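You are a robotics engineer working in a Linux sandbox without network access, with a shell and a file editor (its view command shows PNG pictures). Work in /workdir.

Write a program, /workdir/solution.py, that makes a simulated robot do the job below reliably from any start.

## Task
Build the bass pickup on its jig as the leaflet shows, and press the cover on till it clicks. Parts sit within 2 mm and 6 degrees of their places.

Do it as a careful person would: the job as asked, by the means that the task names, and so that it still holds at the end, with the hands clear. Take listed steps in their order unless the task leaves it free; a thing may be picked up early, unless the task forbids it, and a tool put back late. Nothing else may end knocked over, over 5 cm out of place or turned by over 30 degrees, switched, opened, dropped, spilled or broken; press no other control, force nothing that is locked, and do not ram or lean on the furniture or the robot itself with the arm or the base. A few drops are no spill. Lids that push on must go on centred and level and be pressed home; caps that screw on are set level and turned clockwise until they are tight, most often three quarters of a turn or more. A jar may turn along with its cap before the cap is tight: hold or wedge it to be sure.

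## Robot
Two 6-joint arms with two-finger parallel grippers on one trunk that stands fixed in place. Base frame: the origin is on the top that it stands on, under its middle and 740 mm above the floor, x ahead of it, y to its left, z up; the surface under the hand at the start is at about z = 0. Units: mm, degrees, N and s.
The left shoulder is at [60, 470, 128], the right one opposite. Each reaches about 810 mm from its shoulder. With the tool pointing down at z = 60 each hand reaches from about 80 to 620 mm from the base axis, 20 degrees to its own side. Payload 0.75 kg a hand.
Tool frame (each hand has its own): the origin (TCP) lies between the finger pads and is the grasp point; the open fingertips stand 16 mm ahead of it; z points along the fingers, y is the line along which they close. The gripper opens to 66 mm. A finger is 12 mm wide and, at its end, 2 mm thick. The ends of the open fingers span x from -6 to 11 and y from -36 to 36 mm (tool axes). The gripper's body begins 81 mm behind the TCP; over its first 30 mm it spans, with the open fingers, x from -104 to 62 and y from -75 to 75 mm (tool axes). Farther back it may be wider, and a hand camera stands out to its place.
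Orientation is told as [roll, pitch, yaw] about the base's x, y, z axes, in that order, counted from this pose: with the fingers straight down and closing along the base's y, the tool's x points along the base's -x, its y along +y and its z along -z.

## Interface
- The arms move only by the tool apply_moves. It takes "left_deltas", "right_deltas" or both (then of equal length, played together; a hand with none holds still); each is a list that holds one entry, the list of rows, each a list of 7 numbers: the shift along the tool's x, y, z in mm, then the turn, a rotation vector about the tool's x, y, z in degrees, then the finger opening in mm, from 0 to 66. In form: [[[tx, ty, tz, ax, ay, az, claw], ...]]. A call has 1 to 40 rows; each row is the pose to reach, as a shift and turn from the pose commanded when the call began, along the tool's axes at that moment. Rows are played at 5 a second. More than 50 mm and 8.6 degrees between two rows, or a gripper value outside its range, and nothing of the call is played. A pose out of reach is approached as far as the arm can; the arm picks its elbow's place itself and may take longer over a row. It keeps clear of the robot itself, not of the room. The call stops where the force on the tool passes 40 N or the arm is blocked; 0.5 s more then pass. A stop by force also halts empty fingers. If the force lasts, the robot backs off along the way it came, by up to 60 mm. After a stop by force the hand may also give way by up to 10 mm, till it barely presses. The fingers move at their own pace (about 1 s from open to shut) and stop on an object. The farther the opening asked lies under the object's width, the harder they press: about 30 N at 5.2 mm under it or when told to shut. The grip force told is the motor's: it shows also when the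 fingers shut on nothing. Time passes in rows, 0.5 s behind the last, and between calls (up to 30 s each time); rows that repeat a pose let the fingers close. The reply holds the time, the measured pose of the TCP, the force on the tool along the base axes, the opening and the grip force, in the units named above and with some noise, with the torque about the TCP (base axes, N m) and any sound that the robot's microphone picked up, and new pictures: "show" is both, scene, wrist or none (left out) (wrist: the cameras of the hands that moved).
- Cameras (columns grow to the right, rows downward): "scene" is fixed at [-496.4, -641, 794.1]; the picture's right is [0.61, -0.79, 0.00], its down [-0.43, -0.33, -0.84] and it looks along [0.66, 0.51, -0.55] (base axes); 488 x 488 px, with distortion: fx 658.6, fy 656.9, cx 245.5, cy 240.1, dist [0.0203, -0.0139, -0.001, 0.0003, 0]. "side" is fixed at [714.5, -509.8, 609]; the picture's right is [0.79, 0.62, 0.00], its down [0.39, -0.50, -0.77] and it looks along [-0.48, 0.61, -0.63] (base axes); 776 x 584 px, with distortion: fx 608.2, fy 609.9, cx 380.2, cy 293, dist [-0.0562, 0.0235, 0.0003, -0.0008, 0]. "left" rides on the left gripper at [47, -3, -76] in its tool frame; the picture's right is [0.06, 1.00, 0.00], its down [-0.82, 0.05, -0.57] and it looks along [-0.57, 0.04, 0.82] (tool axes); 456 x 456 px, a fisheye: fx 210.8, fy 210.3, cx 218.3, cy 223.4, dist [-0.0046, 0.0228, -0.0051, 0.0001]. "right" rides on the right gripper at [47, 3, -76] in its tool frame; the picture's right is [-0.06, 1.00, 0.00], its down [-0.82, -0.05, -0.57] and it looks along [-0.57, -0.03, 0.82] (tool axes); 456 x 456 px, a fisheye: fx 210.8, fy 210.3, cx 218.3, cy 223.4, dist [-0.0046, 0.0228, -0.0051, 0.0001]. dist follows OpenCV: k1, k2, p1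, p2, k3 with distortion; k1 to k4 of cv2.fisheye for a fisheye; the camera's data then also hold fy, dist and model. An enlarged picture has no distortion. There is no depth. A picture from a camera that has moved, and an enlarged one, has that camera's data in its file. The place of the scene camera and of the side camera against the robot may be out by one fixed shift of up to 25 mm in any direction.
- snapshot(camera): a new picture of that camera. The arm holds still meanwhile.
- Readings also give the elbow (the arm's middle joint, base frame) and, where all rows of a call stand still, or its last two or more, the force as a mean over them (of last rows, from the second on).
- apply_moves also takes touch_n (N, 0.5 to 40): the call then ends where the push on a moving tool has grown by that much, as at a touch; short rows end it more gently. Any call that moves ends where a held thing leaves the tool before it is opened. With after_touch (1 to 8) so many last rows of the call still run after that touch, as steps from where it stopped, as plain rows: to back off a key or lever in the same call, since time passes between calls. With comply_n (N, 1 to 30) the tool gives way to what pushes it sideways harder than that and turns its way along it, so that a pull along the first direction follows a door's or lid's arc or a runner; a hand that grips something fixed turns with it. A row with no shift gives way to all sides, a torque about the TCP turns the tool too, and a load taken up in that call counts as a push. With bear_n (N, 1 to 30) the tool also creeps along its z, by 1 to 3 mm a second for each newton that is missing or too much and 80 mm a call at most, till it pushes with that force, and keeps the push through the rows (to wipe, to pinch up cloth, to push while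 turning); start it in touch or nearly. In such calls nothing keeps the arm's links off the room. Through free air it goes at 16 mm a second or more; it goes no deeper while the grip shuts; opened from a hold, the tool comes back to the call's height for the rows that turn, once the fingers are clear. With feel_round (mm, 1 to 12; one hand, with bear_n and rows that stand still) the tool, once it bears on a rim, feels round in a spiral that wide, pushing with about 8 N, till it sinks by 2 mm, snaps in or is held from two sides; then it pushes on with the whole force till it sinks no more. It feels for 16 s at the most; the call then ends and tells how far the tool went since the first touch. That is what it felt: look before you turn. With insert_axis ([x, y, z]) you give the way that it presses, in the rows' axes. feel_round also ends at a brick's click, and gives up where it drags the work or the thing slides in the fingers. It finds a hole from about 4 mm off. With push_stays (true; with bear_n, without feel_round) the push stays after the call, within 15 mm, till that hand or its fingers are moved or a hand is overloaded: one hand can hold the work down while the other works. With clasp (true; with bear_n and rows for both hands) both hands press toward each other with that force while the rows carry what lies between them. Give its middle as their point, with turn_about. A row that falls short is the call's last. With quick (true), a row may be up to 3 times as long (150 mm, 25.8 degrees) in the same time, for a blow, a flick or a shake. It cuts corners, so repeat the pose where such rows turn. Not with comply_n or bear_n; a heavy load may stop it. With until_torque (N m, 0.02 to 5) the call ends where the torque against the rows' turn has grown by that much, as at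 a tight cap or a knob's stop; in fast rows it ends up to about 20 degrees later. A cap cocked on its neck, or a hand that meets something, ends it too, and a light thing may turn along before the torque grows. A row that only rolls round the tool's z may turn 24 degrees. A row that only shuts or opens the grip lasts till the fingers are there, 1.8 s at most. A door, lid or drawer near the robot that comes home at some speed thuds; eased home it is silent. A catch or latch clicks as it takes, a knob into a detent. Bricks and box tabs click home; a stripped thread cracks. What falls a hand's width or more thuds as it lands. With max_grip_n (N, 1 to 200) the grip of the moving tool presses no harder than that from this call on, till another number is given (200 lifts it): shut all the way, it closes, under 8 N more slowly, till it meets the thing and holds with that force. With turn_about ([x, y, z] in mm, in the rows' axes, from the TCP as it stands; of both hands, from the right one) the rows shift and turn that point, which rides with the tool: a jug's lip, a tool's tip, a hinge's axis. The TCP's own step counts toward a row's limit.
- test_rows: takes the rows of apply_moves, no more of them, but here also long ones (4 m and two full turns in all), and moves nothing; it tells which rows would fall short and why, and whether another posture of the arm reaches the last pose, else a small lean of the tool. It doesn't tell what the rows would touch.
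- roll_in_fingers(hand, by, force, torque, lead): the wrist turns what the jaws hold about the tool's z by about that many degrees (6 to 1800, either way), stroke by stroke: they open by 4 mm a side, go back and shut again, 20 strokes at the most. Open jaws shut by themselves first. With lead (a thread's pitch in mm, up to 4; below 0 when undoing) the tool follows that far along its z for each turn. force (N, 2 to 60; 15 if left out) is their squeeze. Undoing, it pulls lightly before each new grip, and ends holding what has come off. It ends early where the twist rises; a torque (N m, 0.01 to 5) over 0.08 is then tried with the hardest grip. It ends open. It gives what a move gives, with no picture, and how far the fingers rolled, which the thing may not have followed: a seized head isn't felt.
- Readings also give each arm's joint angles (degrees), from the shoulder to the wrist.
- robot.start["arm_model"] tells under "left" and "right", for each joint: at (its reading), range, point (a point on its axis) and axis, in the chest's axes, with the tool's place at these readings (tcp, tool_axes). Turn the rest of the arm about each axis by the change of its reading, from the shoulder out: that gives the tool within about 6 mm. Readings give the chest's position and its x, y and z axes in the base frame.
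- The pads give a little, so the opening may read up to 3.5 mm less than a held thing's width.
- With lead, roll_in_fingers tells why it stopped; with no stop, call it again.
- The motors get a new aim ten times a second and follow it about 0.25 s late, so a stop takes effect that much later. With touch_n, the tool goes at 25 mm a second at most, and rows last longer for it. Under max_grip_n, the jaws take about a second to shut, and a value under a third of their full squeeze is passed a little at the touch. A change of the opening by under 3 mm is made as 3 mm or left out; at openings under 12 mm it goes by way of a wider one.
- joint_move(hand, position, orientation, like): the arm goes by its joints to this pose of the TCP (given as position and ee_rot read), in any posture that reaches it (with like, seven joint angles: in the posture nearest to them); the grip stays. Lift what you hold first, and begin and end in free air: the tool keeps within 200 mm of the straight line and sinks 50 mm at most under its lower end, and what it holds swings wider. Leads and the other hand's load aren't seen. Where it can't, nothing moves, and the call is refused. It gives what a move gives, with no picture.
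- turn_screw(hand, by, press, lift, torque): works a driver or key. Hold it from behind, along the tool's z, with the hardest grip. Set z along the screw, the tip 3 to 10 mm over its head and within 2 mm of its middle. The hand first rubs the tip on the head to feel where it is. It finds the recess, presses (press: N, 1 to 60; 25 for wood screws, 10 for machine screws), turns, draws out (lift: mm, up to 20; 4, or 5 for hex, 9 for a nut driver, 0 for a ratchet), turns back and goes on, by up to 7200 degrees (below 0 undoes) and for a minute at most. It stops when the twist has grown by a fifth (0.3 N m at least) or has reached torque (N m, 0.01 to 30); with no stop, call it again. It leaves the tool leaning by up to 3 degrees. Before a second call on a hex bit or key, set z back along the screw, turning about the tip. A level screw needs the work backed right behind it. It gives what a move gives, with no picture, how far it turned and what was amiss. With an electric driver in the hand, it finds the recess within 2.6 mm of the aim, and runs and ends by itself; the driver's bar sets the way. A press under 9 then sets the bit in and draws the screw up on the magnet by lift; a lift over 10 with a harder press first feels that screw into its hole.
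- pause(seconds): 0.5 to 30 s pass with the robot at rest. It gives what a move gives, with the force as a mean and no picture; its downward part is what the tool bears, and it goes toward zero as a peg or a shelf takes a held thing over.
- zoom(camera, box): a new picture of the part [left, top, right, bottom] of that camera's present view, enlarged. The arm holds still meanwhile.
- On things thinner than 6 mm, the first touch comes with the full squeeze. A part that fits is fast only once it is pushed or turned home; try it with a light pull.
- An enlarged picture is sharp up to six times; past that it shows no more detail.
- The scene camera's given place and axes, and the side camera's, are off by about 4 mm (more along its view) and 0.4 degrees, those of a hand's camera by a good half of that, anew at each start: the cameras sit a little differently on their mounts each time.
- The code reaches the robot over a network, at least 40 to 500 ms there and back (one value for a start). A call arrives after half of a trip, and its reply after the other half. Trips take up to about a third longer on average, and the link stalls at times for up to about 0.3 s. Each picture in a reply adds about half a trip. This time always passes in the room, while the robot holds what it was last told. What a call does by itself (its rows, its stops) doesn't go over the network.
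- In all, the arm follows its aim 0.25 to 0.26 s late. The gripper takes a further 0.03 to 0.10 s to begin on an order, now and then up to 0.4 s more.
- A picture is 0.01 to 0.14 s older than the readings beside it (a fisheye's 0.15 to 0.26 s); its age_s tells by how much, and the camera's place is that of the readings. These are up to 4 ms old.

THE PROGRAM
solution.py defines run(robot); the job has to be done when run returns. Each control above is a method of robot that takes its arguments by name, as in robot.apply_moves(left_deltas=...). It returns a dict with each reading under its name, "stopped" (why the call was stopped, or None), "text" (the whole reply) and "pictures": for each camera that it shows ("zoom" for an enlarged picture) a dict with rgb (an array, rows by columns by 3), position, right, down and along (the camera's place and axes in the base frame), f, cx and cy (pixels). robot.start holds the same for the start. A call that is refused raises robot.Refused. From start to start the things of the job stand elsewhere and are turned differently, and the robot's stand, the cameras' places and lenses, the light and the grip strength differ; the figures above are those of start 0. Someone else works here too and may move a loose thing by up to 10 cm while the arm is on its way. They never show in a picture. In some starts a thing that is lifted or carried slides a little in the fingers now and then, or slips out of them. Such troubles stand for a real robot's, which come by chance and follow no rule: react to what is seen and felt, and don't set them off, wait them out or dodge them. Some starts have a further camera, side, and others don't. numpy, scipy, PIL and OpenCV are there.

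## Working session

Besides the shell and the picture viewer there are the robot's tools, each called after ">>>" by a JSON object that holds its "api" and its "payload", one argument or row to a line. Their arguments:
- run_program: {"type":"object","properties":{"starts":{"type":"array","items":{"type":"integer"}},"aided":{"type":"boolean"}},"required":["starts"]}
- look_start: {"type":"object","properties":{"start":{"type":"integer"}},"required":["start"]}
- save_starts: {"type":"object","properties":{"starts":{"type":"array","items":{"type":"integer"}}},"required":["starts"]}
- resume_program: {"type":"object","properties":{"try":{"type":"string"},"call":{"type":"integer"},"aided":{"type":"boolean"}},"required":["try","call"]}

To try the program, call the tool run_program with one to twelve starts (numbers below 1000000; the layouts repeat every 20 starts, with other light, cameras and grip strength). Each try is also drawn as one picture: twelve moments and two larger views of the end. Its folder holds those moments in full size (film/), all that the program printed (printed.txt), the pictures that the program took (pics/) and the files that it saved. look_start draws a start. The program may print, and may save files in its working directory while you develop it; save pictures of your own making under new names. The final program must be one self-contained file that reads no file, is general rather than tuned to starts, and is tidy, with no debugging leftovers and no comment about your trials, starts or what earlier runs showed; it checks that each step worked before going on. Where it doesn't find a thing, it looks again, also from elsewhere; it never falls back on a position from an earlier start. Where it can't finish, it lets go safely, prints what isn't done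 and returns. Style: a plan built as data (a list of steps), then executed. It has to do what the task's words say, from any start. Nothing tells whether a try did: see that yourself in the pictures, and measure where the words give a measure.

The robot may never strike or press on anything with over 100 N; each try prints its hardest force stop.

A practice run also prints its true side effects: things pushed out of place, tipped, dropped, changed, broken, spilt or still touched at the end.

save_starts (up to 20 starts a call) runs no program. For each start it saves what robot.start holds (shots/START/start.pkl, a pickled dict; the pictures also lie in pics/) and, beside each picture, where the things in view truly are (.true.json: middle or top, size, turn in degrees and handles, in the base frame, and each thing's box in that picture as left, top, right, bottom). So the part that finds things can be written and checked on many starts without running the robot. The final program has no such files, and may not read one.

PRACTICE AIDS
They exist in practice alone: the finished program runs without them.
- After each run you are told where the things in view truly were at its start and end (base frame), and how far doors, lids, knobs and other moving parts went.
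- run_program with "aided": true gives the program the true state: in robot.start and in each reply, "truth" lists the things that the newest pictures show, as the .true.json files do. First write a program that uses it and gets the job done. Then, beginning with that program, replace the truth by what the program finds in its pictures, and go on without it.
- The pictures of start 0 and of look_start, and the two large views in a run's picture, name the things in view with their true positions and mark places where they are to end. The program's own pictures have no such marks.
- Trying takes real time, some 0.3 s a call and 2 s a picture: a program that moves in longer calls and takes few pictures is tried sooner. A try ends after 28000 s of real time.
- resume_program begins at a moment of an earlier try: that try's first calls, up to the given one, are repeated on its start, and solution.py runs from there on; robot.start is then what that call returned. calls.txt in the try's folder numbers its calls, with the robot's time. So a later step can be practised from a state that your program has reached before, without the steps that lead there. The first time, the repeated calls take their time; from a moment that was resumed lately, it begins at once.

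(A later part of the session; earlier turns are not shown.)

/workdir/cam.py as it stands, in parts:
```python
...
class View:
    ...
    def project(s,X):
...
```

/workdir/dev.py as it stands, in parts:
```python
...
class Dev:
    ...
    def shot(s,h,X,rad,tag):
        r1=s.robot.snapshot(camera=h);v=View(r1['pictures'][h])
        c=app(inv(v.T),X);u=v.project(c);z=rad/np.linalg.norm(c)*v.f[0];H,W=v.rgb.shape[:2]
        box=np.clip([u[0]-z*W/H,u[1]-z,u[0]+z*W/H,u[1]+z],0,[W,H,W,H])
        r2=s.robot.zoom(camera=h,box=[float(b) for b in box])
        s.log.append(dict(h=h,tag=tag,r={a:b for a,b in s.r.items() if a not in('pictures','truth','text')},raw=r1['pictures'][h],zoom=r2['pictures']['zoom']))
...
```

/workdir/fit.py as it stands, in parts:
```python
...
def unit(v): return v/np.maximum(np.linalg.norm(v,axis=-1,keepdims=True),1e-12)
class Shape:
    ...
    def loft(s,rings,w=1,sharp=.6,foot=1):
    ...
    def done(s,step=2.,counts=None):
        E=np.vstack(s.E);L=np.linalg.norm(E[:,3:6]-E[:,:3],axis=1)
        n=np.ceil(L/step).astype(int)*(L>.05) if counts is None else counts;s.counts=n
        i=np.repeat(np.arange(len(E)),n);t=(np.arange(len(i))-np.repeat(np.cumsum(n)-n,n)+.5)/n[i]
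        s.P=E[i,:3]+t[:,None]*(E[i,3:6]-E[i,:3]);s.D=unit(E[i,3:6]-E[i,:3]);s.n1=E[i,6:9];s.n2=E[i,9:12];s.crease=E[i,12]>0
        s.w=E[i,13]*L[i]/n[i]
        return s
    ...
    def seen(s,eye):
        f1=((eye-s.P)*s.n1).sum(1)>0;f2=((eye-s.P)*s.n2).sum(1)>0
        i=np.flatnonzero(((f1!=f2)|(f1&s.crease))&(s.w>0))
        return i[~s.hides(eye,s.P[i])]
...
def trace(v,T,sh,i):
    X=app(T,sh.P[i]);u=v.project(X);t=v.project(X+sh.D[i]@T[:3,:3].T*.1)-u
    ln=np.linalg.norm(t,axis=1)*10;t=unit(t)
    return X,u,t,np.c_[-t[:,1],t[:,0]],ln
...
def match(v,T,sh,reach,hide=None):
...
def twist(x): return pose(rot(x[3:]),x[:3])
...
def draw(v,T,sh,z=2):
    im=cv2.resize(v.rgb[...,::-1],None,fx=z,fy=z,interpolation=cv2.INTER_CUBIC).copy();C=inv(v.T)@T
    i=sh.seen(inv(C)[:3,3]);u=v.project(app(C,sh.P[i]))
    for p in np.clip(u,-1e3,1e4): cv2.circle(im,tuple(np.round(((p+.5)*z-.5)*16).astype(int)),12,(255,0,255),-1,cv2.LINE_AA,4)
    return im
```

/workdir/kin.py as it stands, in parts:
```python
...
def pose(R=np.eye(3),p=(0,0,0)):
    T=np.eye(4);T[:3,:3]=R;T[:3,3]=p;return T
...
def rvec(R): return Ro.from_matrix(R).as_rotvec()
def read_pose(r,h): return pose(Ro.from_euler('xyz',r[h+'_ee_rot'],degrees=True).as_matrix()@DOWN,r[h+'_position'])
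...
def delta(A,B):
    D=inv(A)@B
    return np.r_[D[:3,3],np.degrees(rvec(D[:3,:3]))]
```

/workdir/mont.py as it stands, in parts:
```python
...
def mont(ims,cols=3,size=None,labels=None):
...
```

View /workdir/v/a.png

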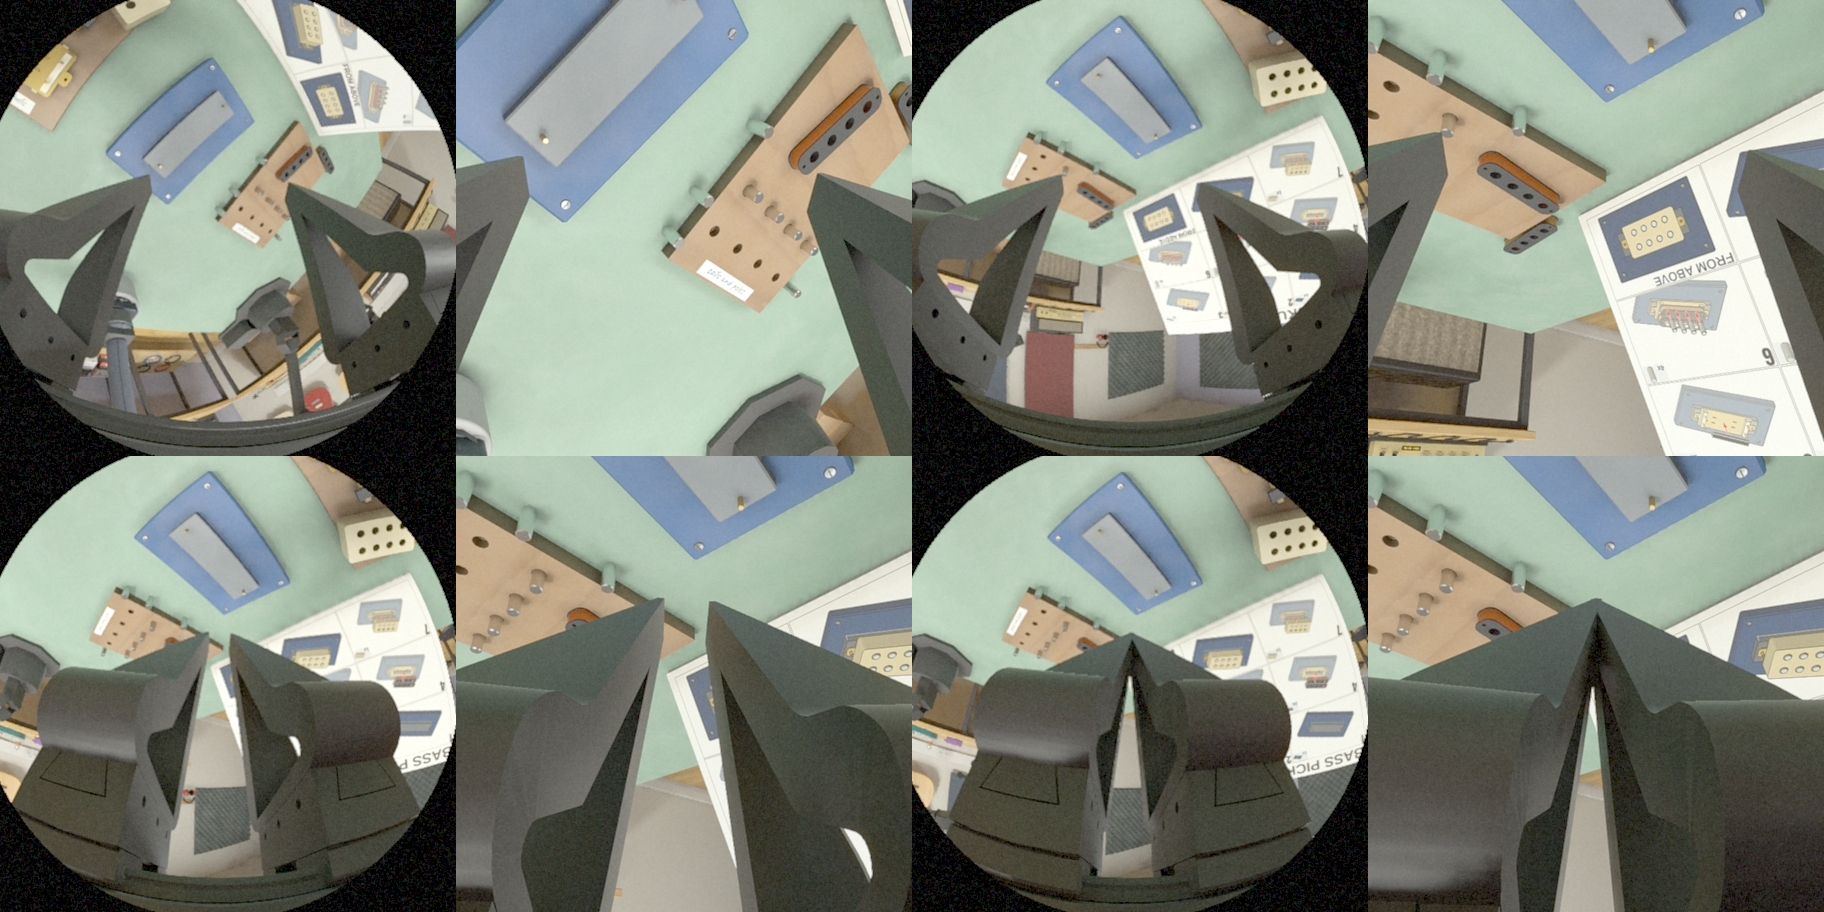

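```bash
cd /workdir && cat > an6.py <<'E'
import pickle,sys
from geo import *;from mont import mont
from scipy.optimize import least_squares
from scipy.sparse import lil_matrix
np.set_printoptions(precision=2,suppress=True,linewidth=200)
def fingers(p,w):
    s=Shape()
    for sy in(1,-1):
        rings=[]
        for z,x0,x1,y0,y1 in((-40,p[0],p[1],p[2],p[3]),(16,p[4],p[5],p[6],p[7])):
            ys=sorted([sy*(w/2+y0),sy*(w/2+y1)])
            rings.append([(x1,ys[1],z),(x0,ys[1],z),(x0,ys[0],z),(x1,ys[0],z)])
        s.loft(np.array(rings,float),sharp=-2,foot=0)
    return s
D=[]
for n in range(20):
    d=pickle.load(open(f'shots/{n}/start.pkl','rb'))
    for h in('left','right'):
        v=View(d['pictures'][h]);X=inv(read_pose(d,h))@v.T;D.append([v,X,d[h+'_gripper_width'],len(D),h])
for h in('left','right'):
    Xs=[d[1] for d in D if d[4]==h];X=pose(Ro.from_matrix([x[:3,:3] for x in Xs]).mean().as_matrix(),np.mean([x[:3,3] for x in Xs],0))
    print(h,X[:3,3],np.round(np.degrees(rvec(X[:3,:3])),3).tolist(),np.std([delta(X,x) for x in Xs],0),X[:3,:3].round(4).tolist())
    for d in D:
        if d[4]==h: d[0].T=X
st,log=pickle.load(open('runs/009_start0/log.pkl','rb'))
for k in(2,5,8,11):
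    for n in('raw','zoom'):
        v=View(log[k][n]);v.T=D[0][0].T;D.append([v,None,log[k]['r']['left_gripper_width'],0,'left'])
p=np.array([-29,18,5.5,19,-6,5,0,2.]);t=np.zeros((40,6));cnt=fingers(p,66).done(1.5).counts
S=np.array([1,1,1,.01745,.01745,.01745])
for reach in(14,10,6,4,3,2,2):
    M=[]
    for v,_,w,i,h in D:
        sh=fingers(p,w).done(counts=cnt);m=match(v,inv(v.T)@twist(t[i]*S),sh,reach);ok=sh.P[m[0],2]>-30;M.append([a[ok] for a in m])
    def res(x):
        p=x[:8];t=x[8:].reshape(-1,6);out=[];c={}
        for (v,_,w,i,h),(j,u,n,q,_) in zip(D,M):
            if w not in c: c[w]=fingers(p,w).done(counts=cnt)
            out.append(((v.project(app(inv(v.T)@twist(t[i]*S),c[w].P[j]))-u)*n).sum(1)*np.sqrt(q)*(3 if i==0 else 1)*.5)
        return np.r_[np.concatenate(out),(t/[2,2,2,.3,.3,.3]).ravel()*.5,(p-[-29,18,5.5,19,-6,5,0,2.])/5]
    x=np.r_[p,t.ravel()]
    for it in range(3):
        r=res(x);J=np.zeros((len(r),len(x)));own=np.r_[np.concatenate([[d[3]]*len(m[0]) for d,m in zip(D,M)]),np.repeat(np.arange(40),6),[-1]*8].astype(int)
        for k in range(8): y=x.copy();y[k]+=1e-3;J[:,k]=(res(y)-r)*1e3
        for k in range(6):
            y=x.copy();y[8+k::6]+=1e-3;g=(res(y)-r)*1e3;ok=own>=0;J[np.flatnonzero(ok),8+6*own[ok]+k]=g[ok]
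        w=1/(1+(r/(reach*.15))**2);w[-248:]=1
        x-=np.linalg.solve(J.T@(J*w[:,None]),J.T@(w*r))
    p=x[:8];t=x[8:].reshape(-1,6);print(reach,p,np.median(abs(r)),t.mean(0),t.std(0))
print(t[:12])
cv2.imwrite('v/a.png',mont([draw(D[k][0],twist(t[D[k][3]]*S),fingers(p,D[k][2]).done(),1) for k in(1,2,7,41,44,45,46,47)],4,456))
E
python an6.py
```

```text
left [ 47.04  -2.85 -75.99] [-28.096, -26.459, 83.606] [0.64 0.59 0.49 0.05 0.06 0.05] [[0.0601, -0.8165, -0.5742], [0.9982, 0.0492, 0.0345], [0.0001, -0.5753, 0.818]]
right [ 47.     2.87 -75.09] [-26.882, -28.532, 90.179] [0.47 0.39 0.29 0.04 0.06 0.05] [[-0.0593, -0.8166, -0.5742], [0.9982, -0.0485, -0.0342], [0.0001, -0.5752, 0.818]]
14 [-25.77  18.     5.71  22.41  -1.87   8.5   -0.09   0.81] 0.7977499252831195 [ 0.1  -0.04 -1.89  0.1   0.02  0.12] [1.26 1.1  2.88 0.84 1.95 1.51]
10 [-23.15  17.92   5.41  23.33  -1.71   8.47  -0.12   0.04] 0.435573327720966 [ 0.14 -0.08 -0.81  0.1  -0.02  0.  ] [1.41 1.26 3.74 0.52 1.66 1.5 ]
6 [-22.29  18.81   5.28  22.28  -1.95   8.15  -0.07   0.24] 0.27209751660562403 [ 0.18 -0.11 -0.73  0.06 -0.02 -0.03] [1.47 1.29 4.18 0.35 0.99 1.23]
4 [-21.96  19.6    5.23  21.13  -2.12   7.87  -0.01   0.64] 0.16001759727964737 [ 0.22 -0.1  -0.75  0.06 -0.01 -0.02] [1.5  1.23 4.43 0.23 0.57 0.89]
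3 [-21.86  20.08   5.22  20.23  -2.19   7.8    0.01   0.84] 0.10293743356813591 [ 0.24 -0.08 -0.64  0.06 -0.    0.02] [1.51 1.15 4.47 0.17 0.44 0.55]
2 [-21.72  20.45   5.18  19.34  -2.25   7.68   0.06   1.18] 0.0694837753684111 [ 0.25 -0.07 -0.37  0.07 -0.    0.05] [1.52 1.08 4.43 0.14 0.35 0.31]
2 [-21.61  20.73   5.14  18.54  -2.29   7.59   0.1    1.5 ] 0.06350140824894447 [ 0.26 -0.09 -0.26  0.08 -0.    0.03] [1.52 1.08 4.32 0.12 0.27 0.25]
[[-2.25 -0.31  0.78  0.55  1.56  0.25]
 [ 0.71  0.97 -5.58  0.   -0.03  0.01]
 [ 1.09  0.57  0.37  0.05  0.02 -0.06]
 [ 2.12 -2.25 -6.04  0.28 -0.04 -0.14]
 [ 1.31 -1.74  0.69  0.14  0.04  0.17]
 [ 0.5   0.66  0.15  0.03 -0.05 -0.15]
 [ 2.48  1.11 -3.28  0.16 -0.03  0.24]
 [-0.22  1.78  2.4   0.03  0.02 -0.08]
 [ 0.19 -0.29 -4.27  0.28  0.05 -0.26]
 [ 2.51 -2.21 -8.87  0.16  0.17  0.07]
 [ 0.78 -1.17  4.41  0.2   0.01  0.09]
 [ 3.53  0.13 -4.02  0.04 -0.03 -0.43]]
```

View /workdir/v/a.png

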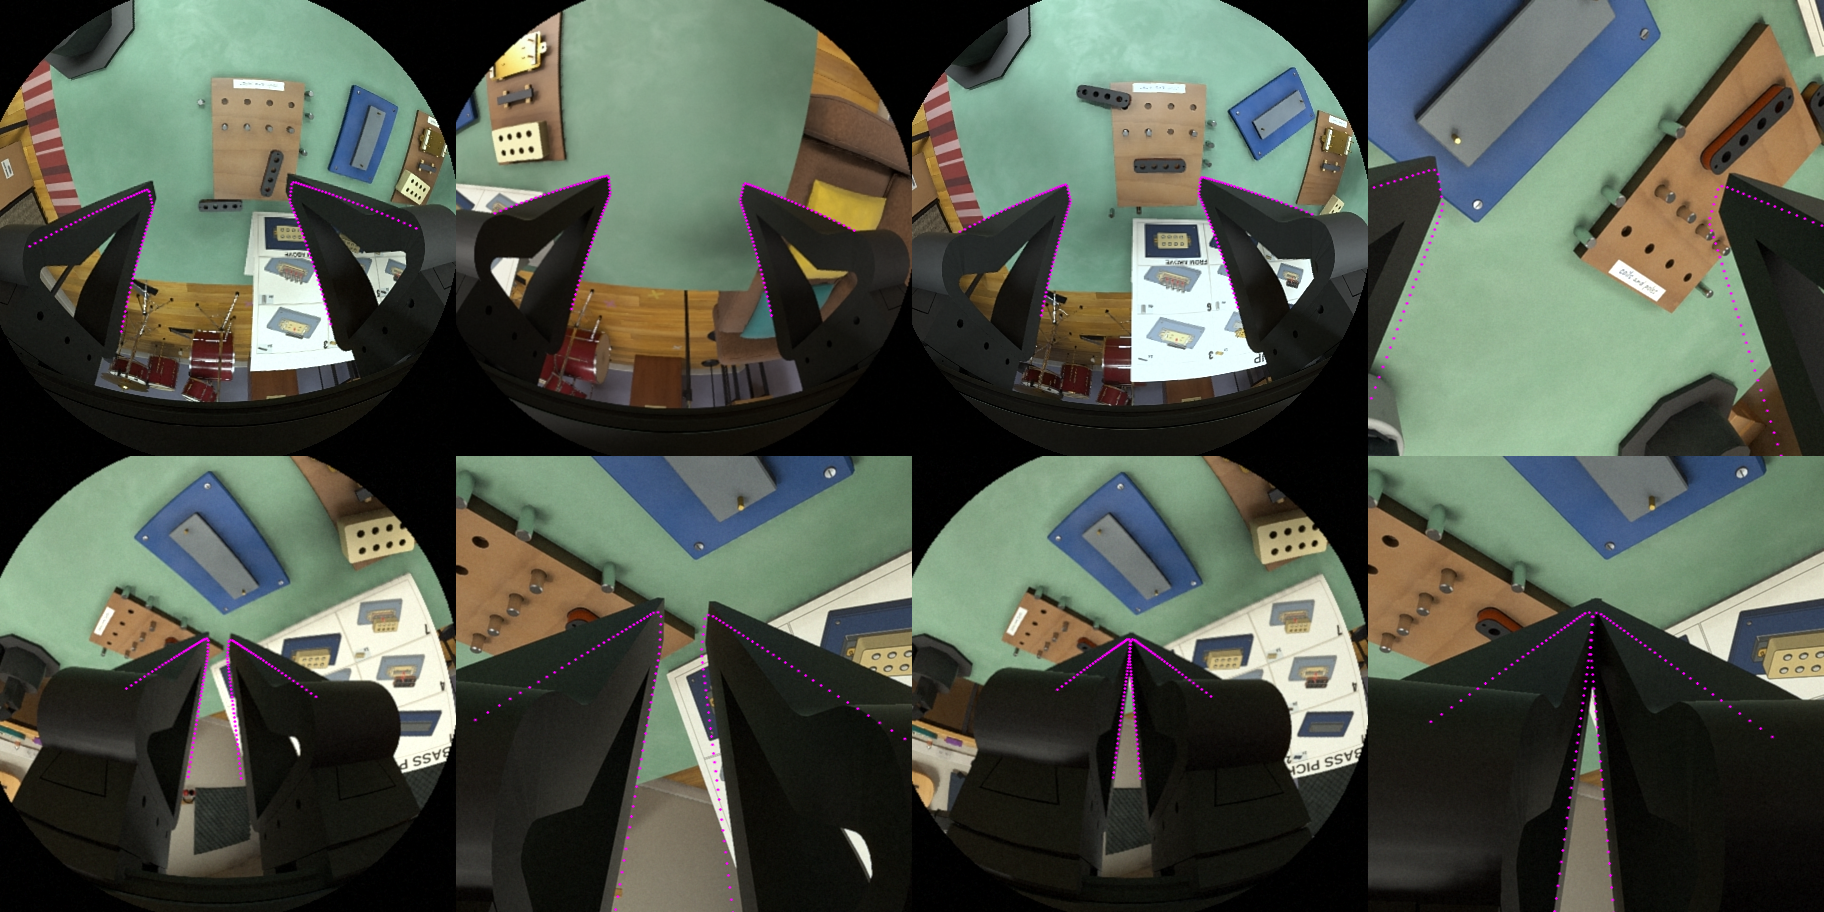

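```bash
cd /workdir && python - <<'E'
s=open('an6.py').read()
s=s.replace("p=np.array([-29,18,5.5,19,-6,5,0,2.]);","p=np.array([-21.6,20.7,5.1,18.5,-2.3,7.6,0,1.5]);").replace("p-[-29,18,5.5,19,-6,5,0,2.]","p-[-21.6,20.7,5.1,18.5,-2.3,7.6,0,1.5]")
s=s.replace("for reach in(14,10,6,4,3,2,2):","""import itertools
def cs(v,sh,T):
    i=sh.seen(v.T[:3,3]);i=i[sh.P[i,2]>-30];C=inv(v.T)@T
    X,u,tt,n,ln=trace(v,C,sh,i);o=unit(sh.n1[i]+sh.n2[i]);sg=np.sign(((v.project(X+o@C[:3,:3].T*.1)-u)*n).sum(1))[:,None]
    g=np.log(v.rgb.max(2).astype(np.float32)+10);best=(-1e9,)
    for d in itertools.product(np.arange(-7,7.1,1),np.arange(-6,6.1,1),np.arange(-12,12.1,2)):
        u=v.project(X+C[:3,:3]@d);a=(u+2*sg*n).astype(np.float32);b=(u-2*sg*n).astype(np.float32)
        sc=np.minimum(cv2.remap(g,a[None,:,0],a[None,:,1],1)-cv2.remap(g,b[None,:,0],b[None,:,1],1),1).sum()
        if sc>best[0]: best=(sc,d)
    return best[1]
for v,_,w,i,h in D[:40]: t[i,:3]=cs(v,fingers(p,w).done(counts=cnt),np.eye(4))
for reach in(6,4,4,3,3,2,2,2,2):""").replace("t/[2,2,2,.3,.3,.3]","t/[3,2,4,.2,.2,.2]").replace("print(t[:12])","print(t[:12]);print((t[:,:3]@D[0][0].T[:3,:3]).std(0))")
open('an6.py','w').write(s)
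E
python an6.py
```

```text
left [ 47.04  -2.85 -75.99] [-28.096, -26.459, 83.606] [0.64 0.59 0.49 0.05 0.06 0.05] [[0.0601, -0.8165, -0.5742], [0.9982, 0.0492, 0.0345], [0.0001, -0.5753, 0.818]]
right [ 47.     2.87 -75.09] [-26.882, -28.532, 90.179] [0.47 0.39 0.29 0.04 0.06 0.05] [[-0.0593, -0.8166, -0.5742], [0.9982, -0.0485, -0.0342], [0.0001, -0.5752, 0.818]]
6 [-21.25  21.77   5.36  18.35  -1.3    8.53  -0.09   1.38] 0.07276988583004654 [ 0.12 -0.06 -0.02  0.06 -0.   -0.02] [1.68 1.39 2.25 0.08 0.1  0.16]
4 [-21.65  21.44   5.57  19.72  -1.25   8.57  -0.11   1.41] 0.05969673237843379 [ 0.1  -0.06 -0.09  0.06 -0.   -0.02] [1.68 1.39 2.25 0.07 0.09 0.15]
4 [-21.79  21.15   5.63  20.89  -1.22   8.61  -0.12   1.36] 0.05916249005353051 [ 0.08 -0.06 -0.14  0.06  0.   -0.02] [1.69 1.39 2.24 0.07 0.09 0.15]
3 [-21.81  20.97   5.65  21.55  -1.22   8.63  -0.12   1.33] 0.05926451708242996 [ 0.08 -0.05 -0.14  0.05  0.   -0.02] [1.69 1.38 2.24 0.07 0.08 0.14]
3 [-21.8   20.82   5.65  22.12  -1.23   8.63  -0.12   1.34] 0.05889424237381358 [ 0.07 -0.05 -0.14  0.05  0.   -0.02] [1.69 1.38 2.24 0.07 0.08 0.14]
2 [-21.78  20.74   5.65  22.38  -1.23   8.62  -0.12   1.39] 0.05760966616344236 [ 0.07 -0.05 -0.14  0.05  0.   -0.02] [1.69 1.38 2.24 0.07 0.08 0.14]
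2 [-21.77  20.68   5.64  22.6   -1.23   8.61  -0.11   1.42] 0.05690901162521434 [ 0.07 -0.05 -0.13  0.05  0.   -0.02] [1.69 1.38 2.23 0.07 0.08 0.14]
2 [-21.77  20.59   5.64  22.95  -1.23   8.62  -0.11   1.42] 0.05706669652113964 [ 0.06 -0.05 -0.13  0.05  0.   -0.02] [1.69 1.38 2.23 0.07 0.08 0.14]
2 [-21.77  20.52   5.64  23.21  -1.23   8.62  -0.11   1.41] 0.05699080372289827 [ 0.06 -0.05 -0.14  0.05  0.   -0.02] [1.69 1.38 2.23 0.07 0.08 0.14]
[[ 1.6   0.17 -2.1   0.04 -0.07 -0.07]
 [ 1.19  0.94  1.46 -0.03 -0.07  0.01]
 [ 0.26  0.56 -0.24  0.08  0.04 -0.08]
 [ 2.31 -2.34 -0.64  0.19 -0.1  -0.12]
 [ 0.48 -1.77  0.11  0.08  0.05  0.1 ]
 [-0.32  0.68 -0.49  0.03  0.03 -0.11]
 [ 1.66  1.07 -3.89  0.11  0.01  0.15]
 [-1.07  1.79  1.78  0.03  0.08 -0.06]
 [ 2.21 -1.58 -2.28  0.14 -0.01 -0.23]
 [ 3.01 -2.4  -2.58  0.08  0.18 -0.08]
 [-0.05 -1.19  3.88  0.13  0.01  0.03]
 [ 2.71  0.18 -4.61  0.07 -0.02 -0.33]]
[1.38 1.26 2.5 ]
```

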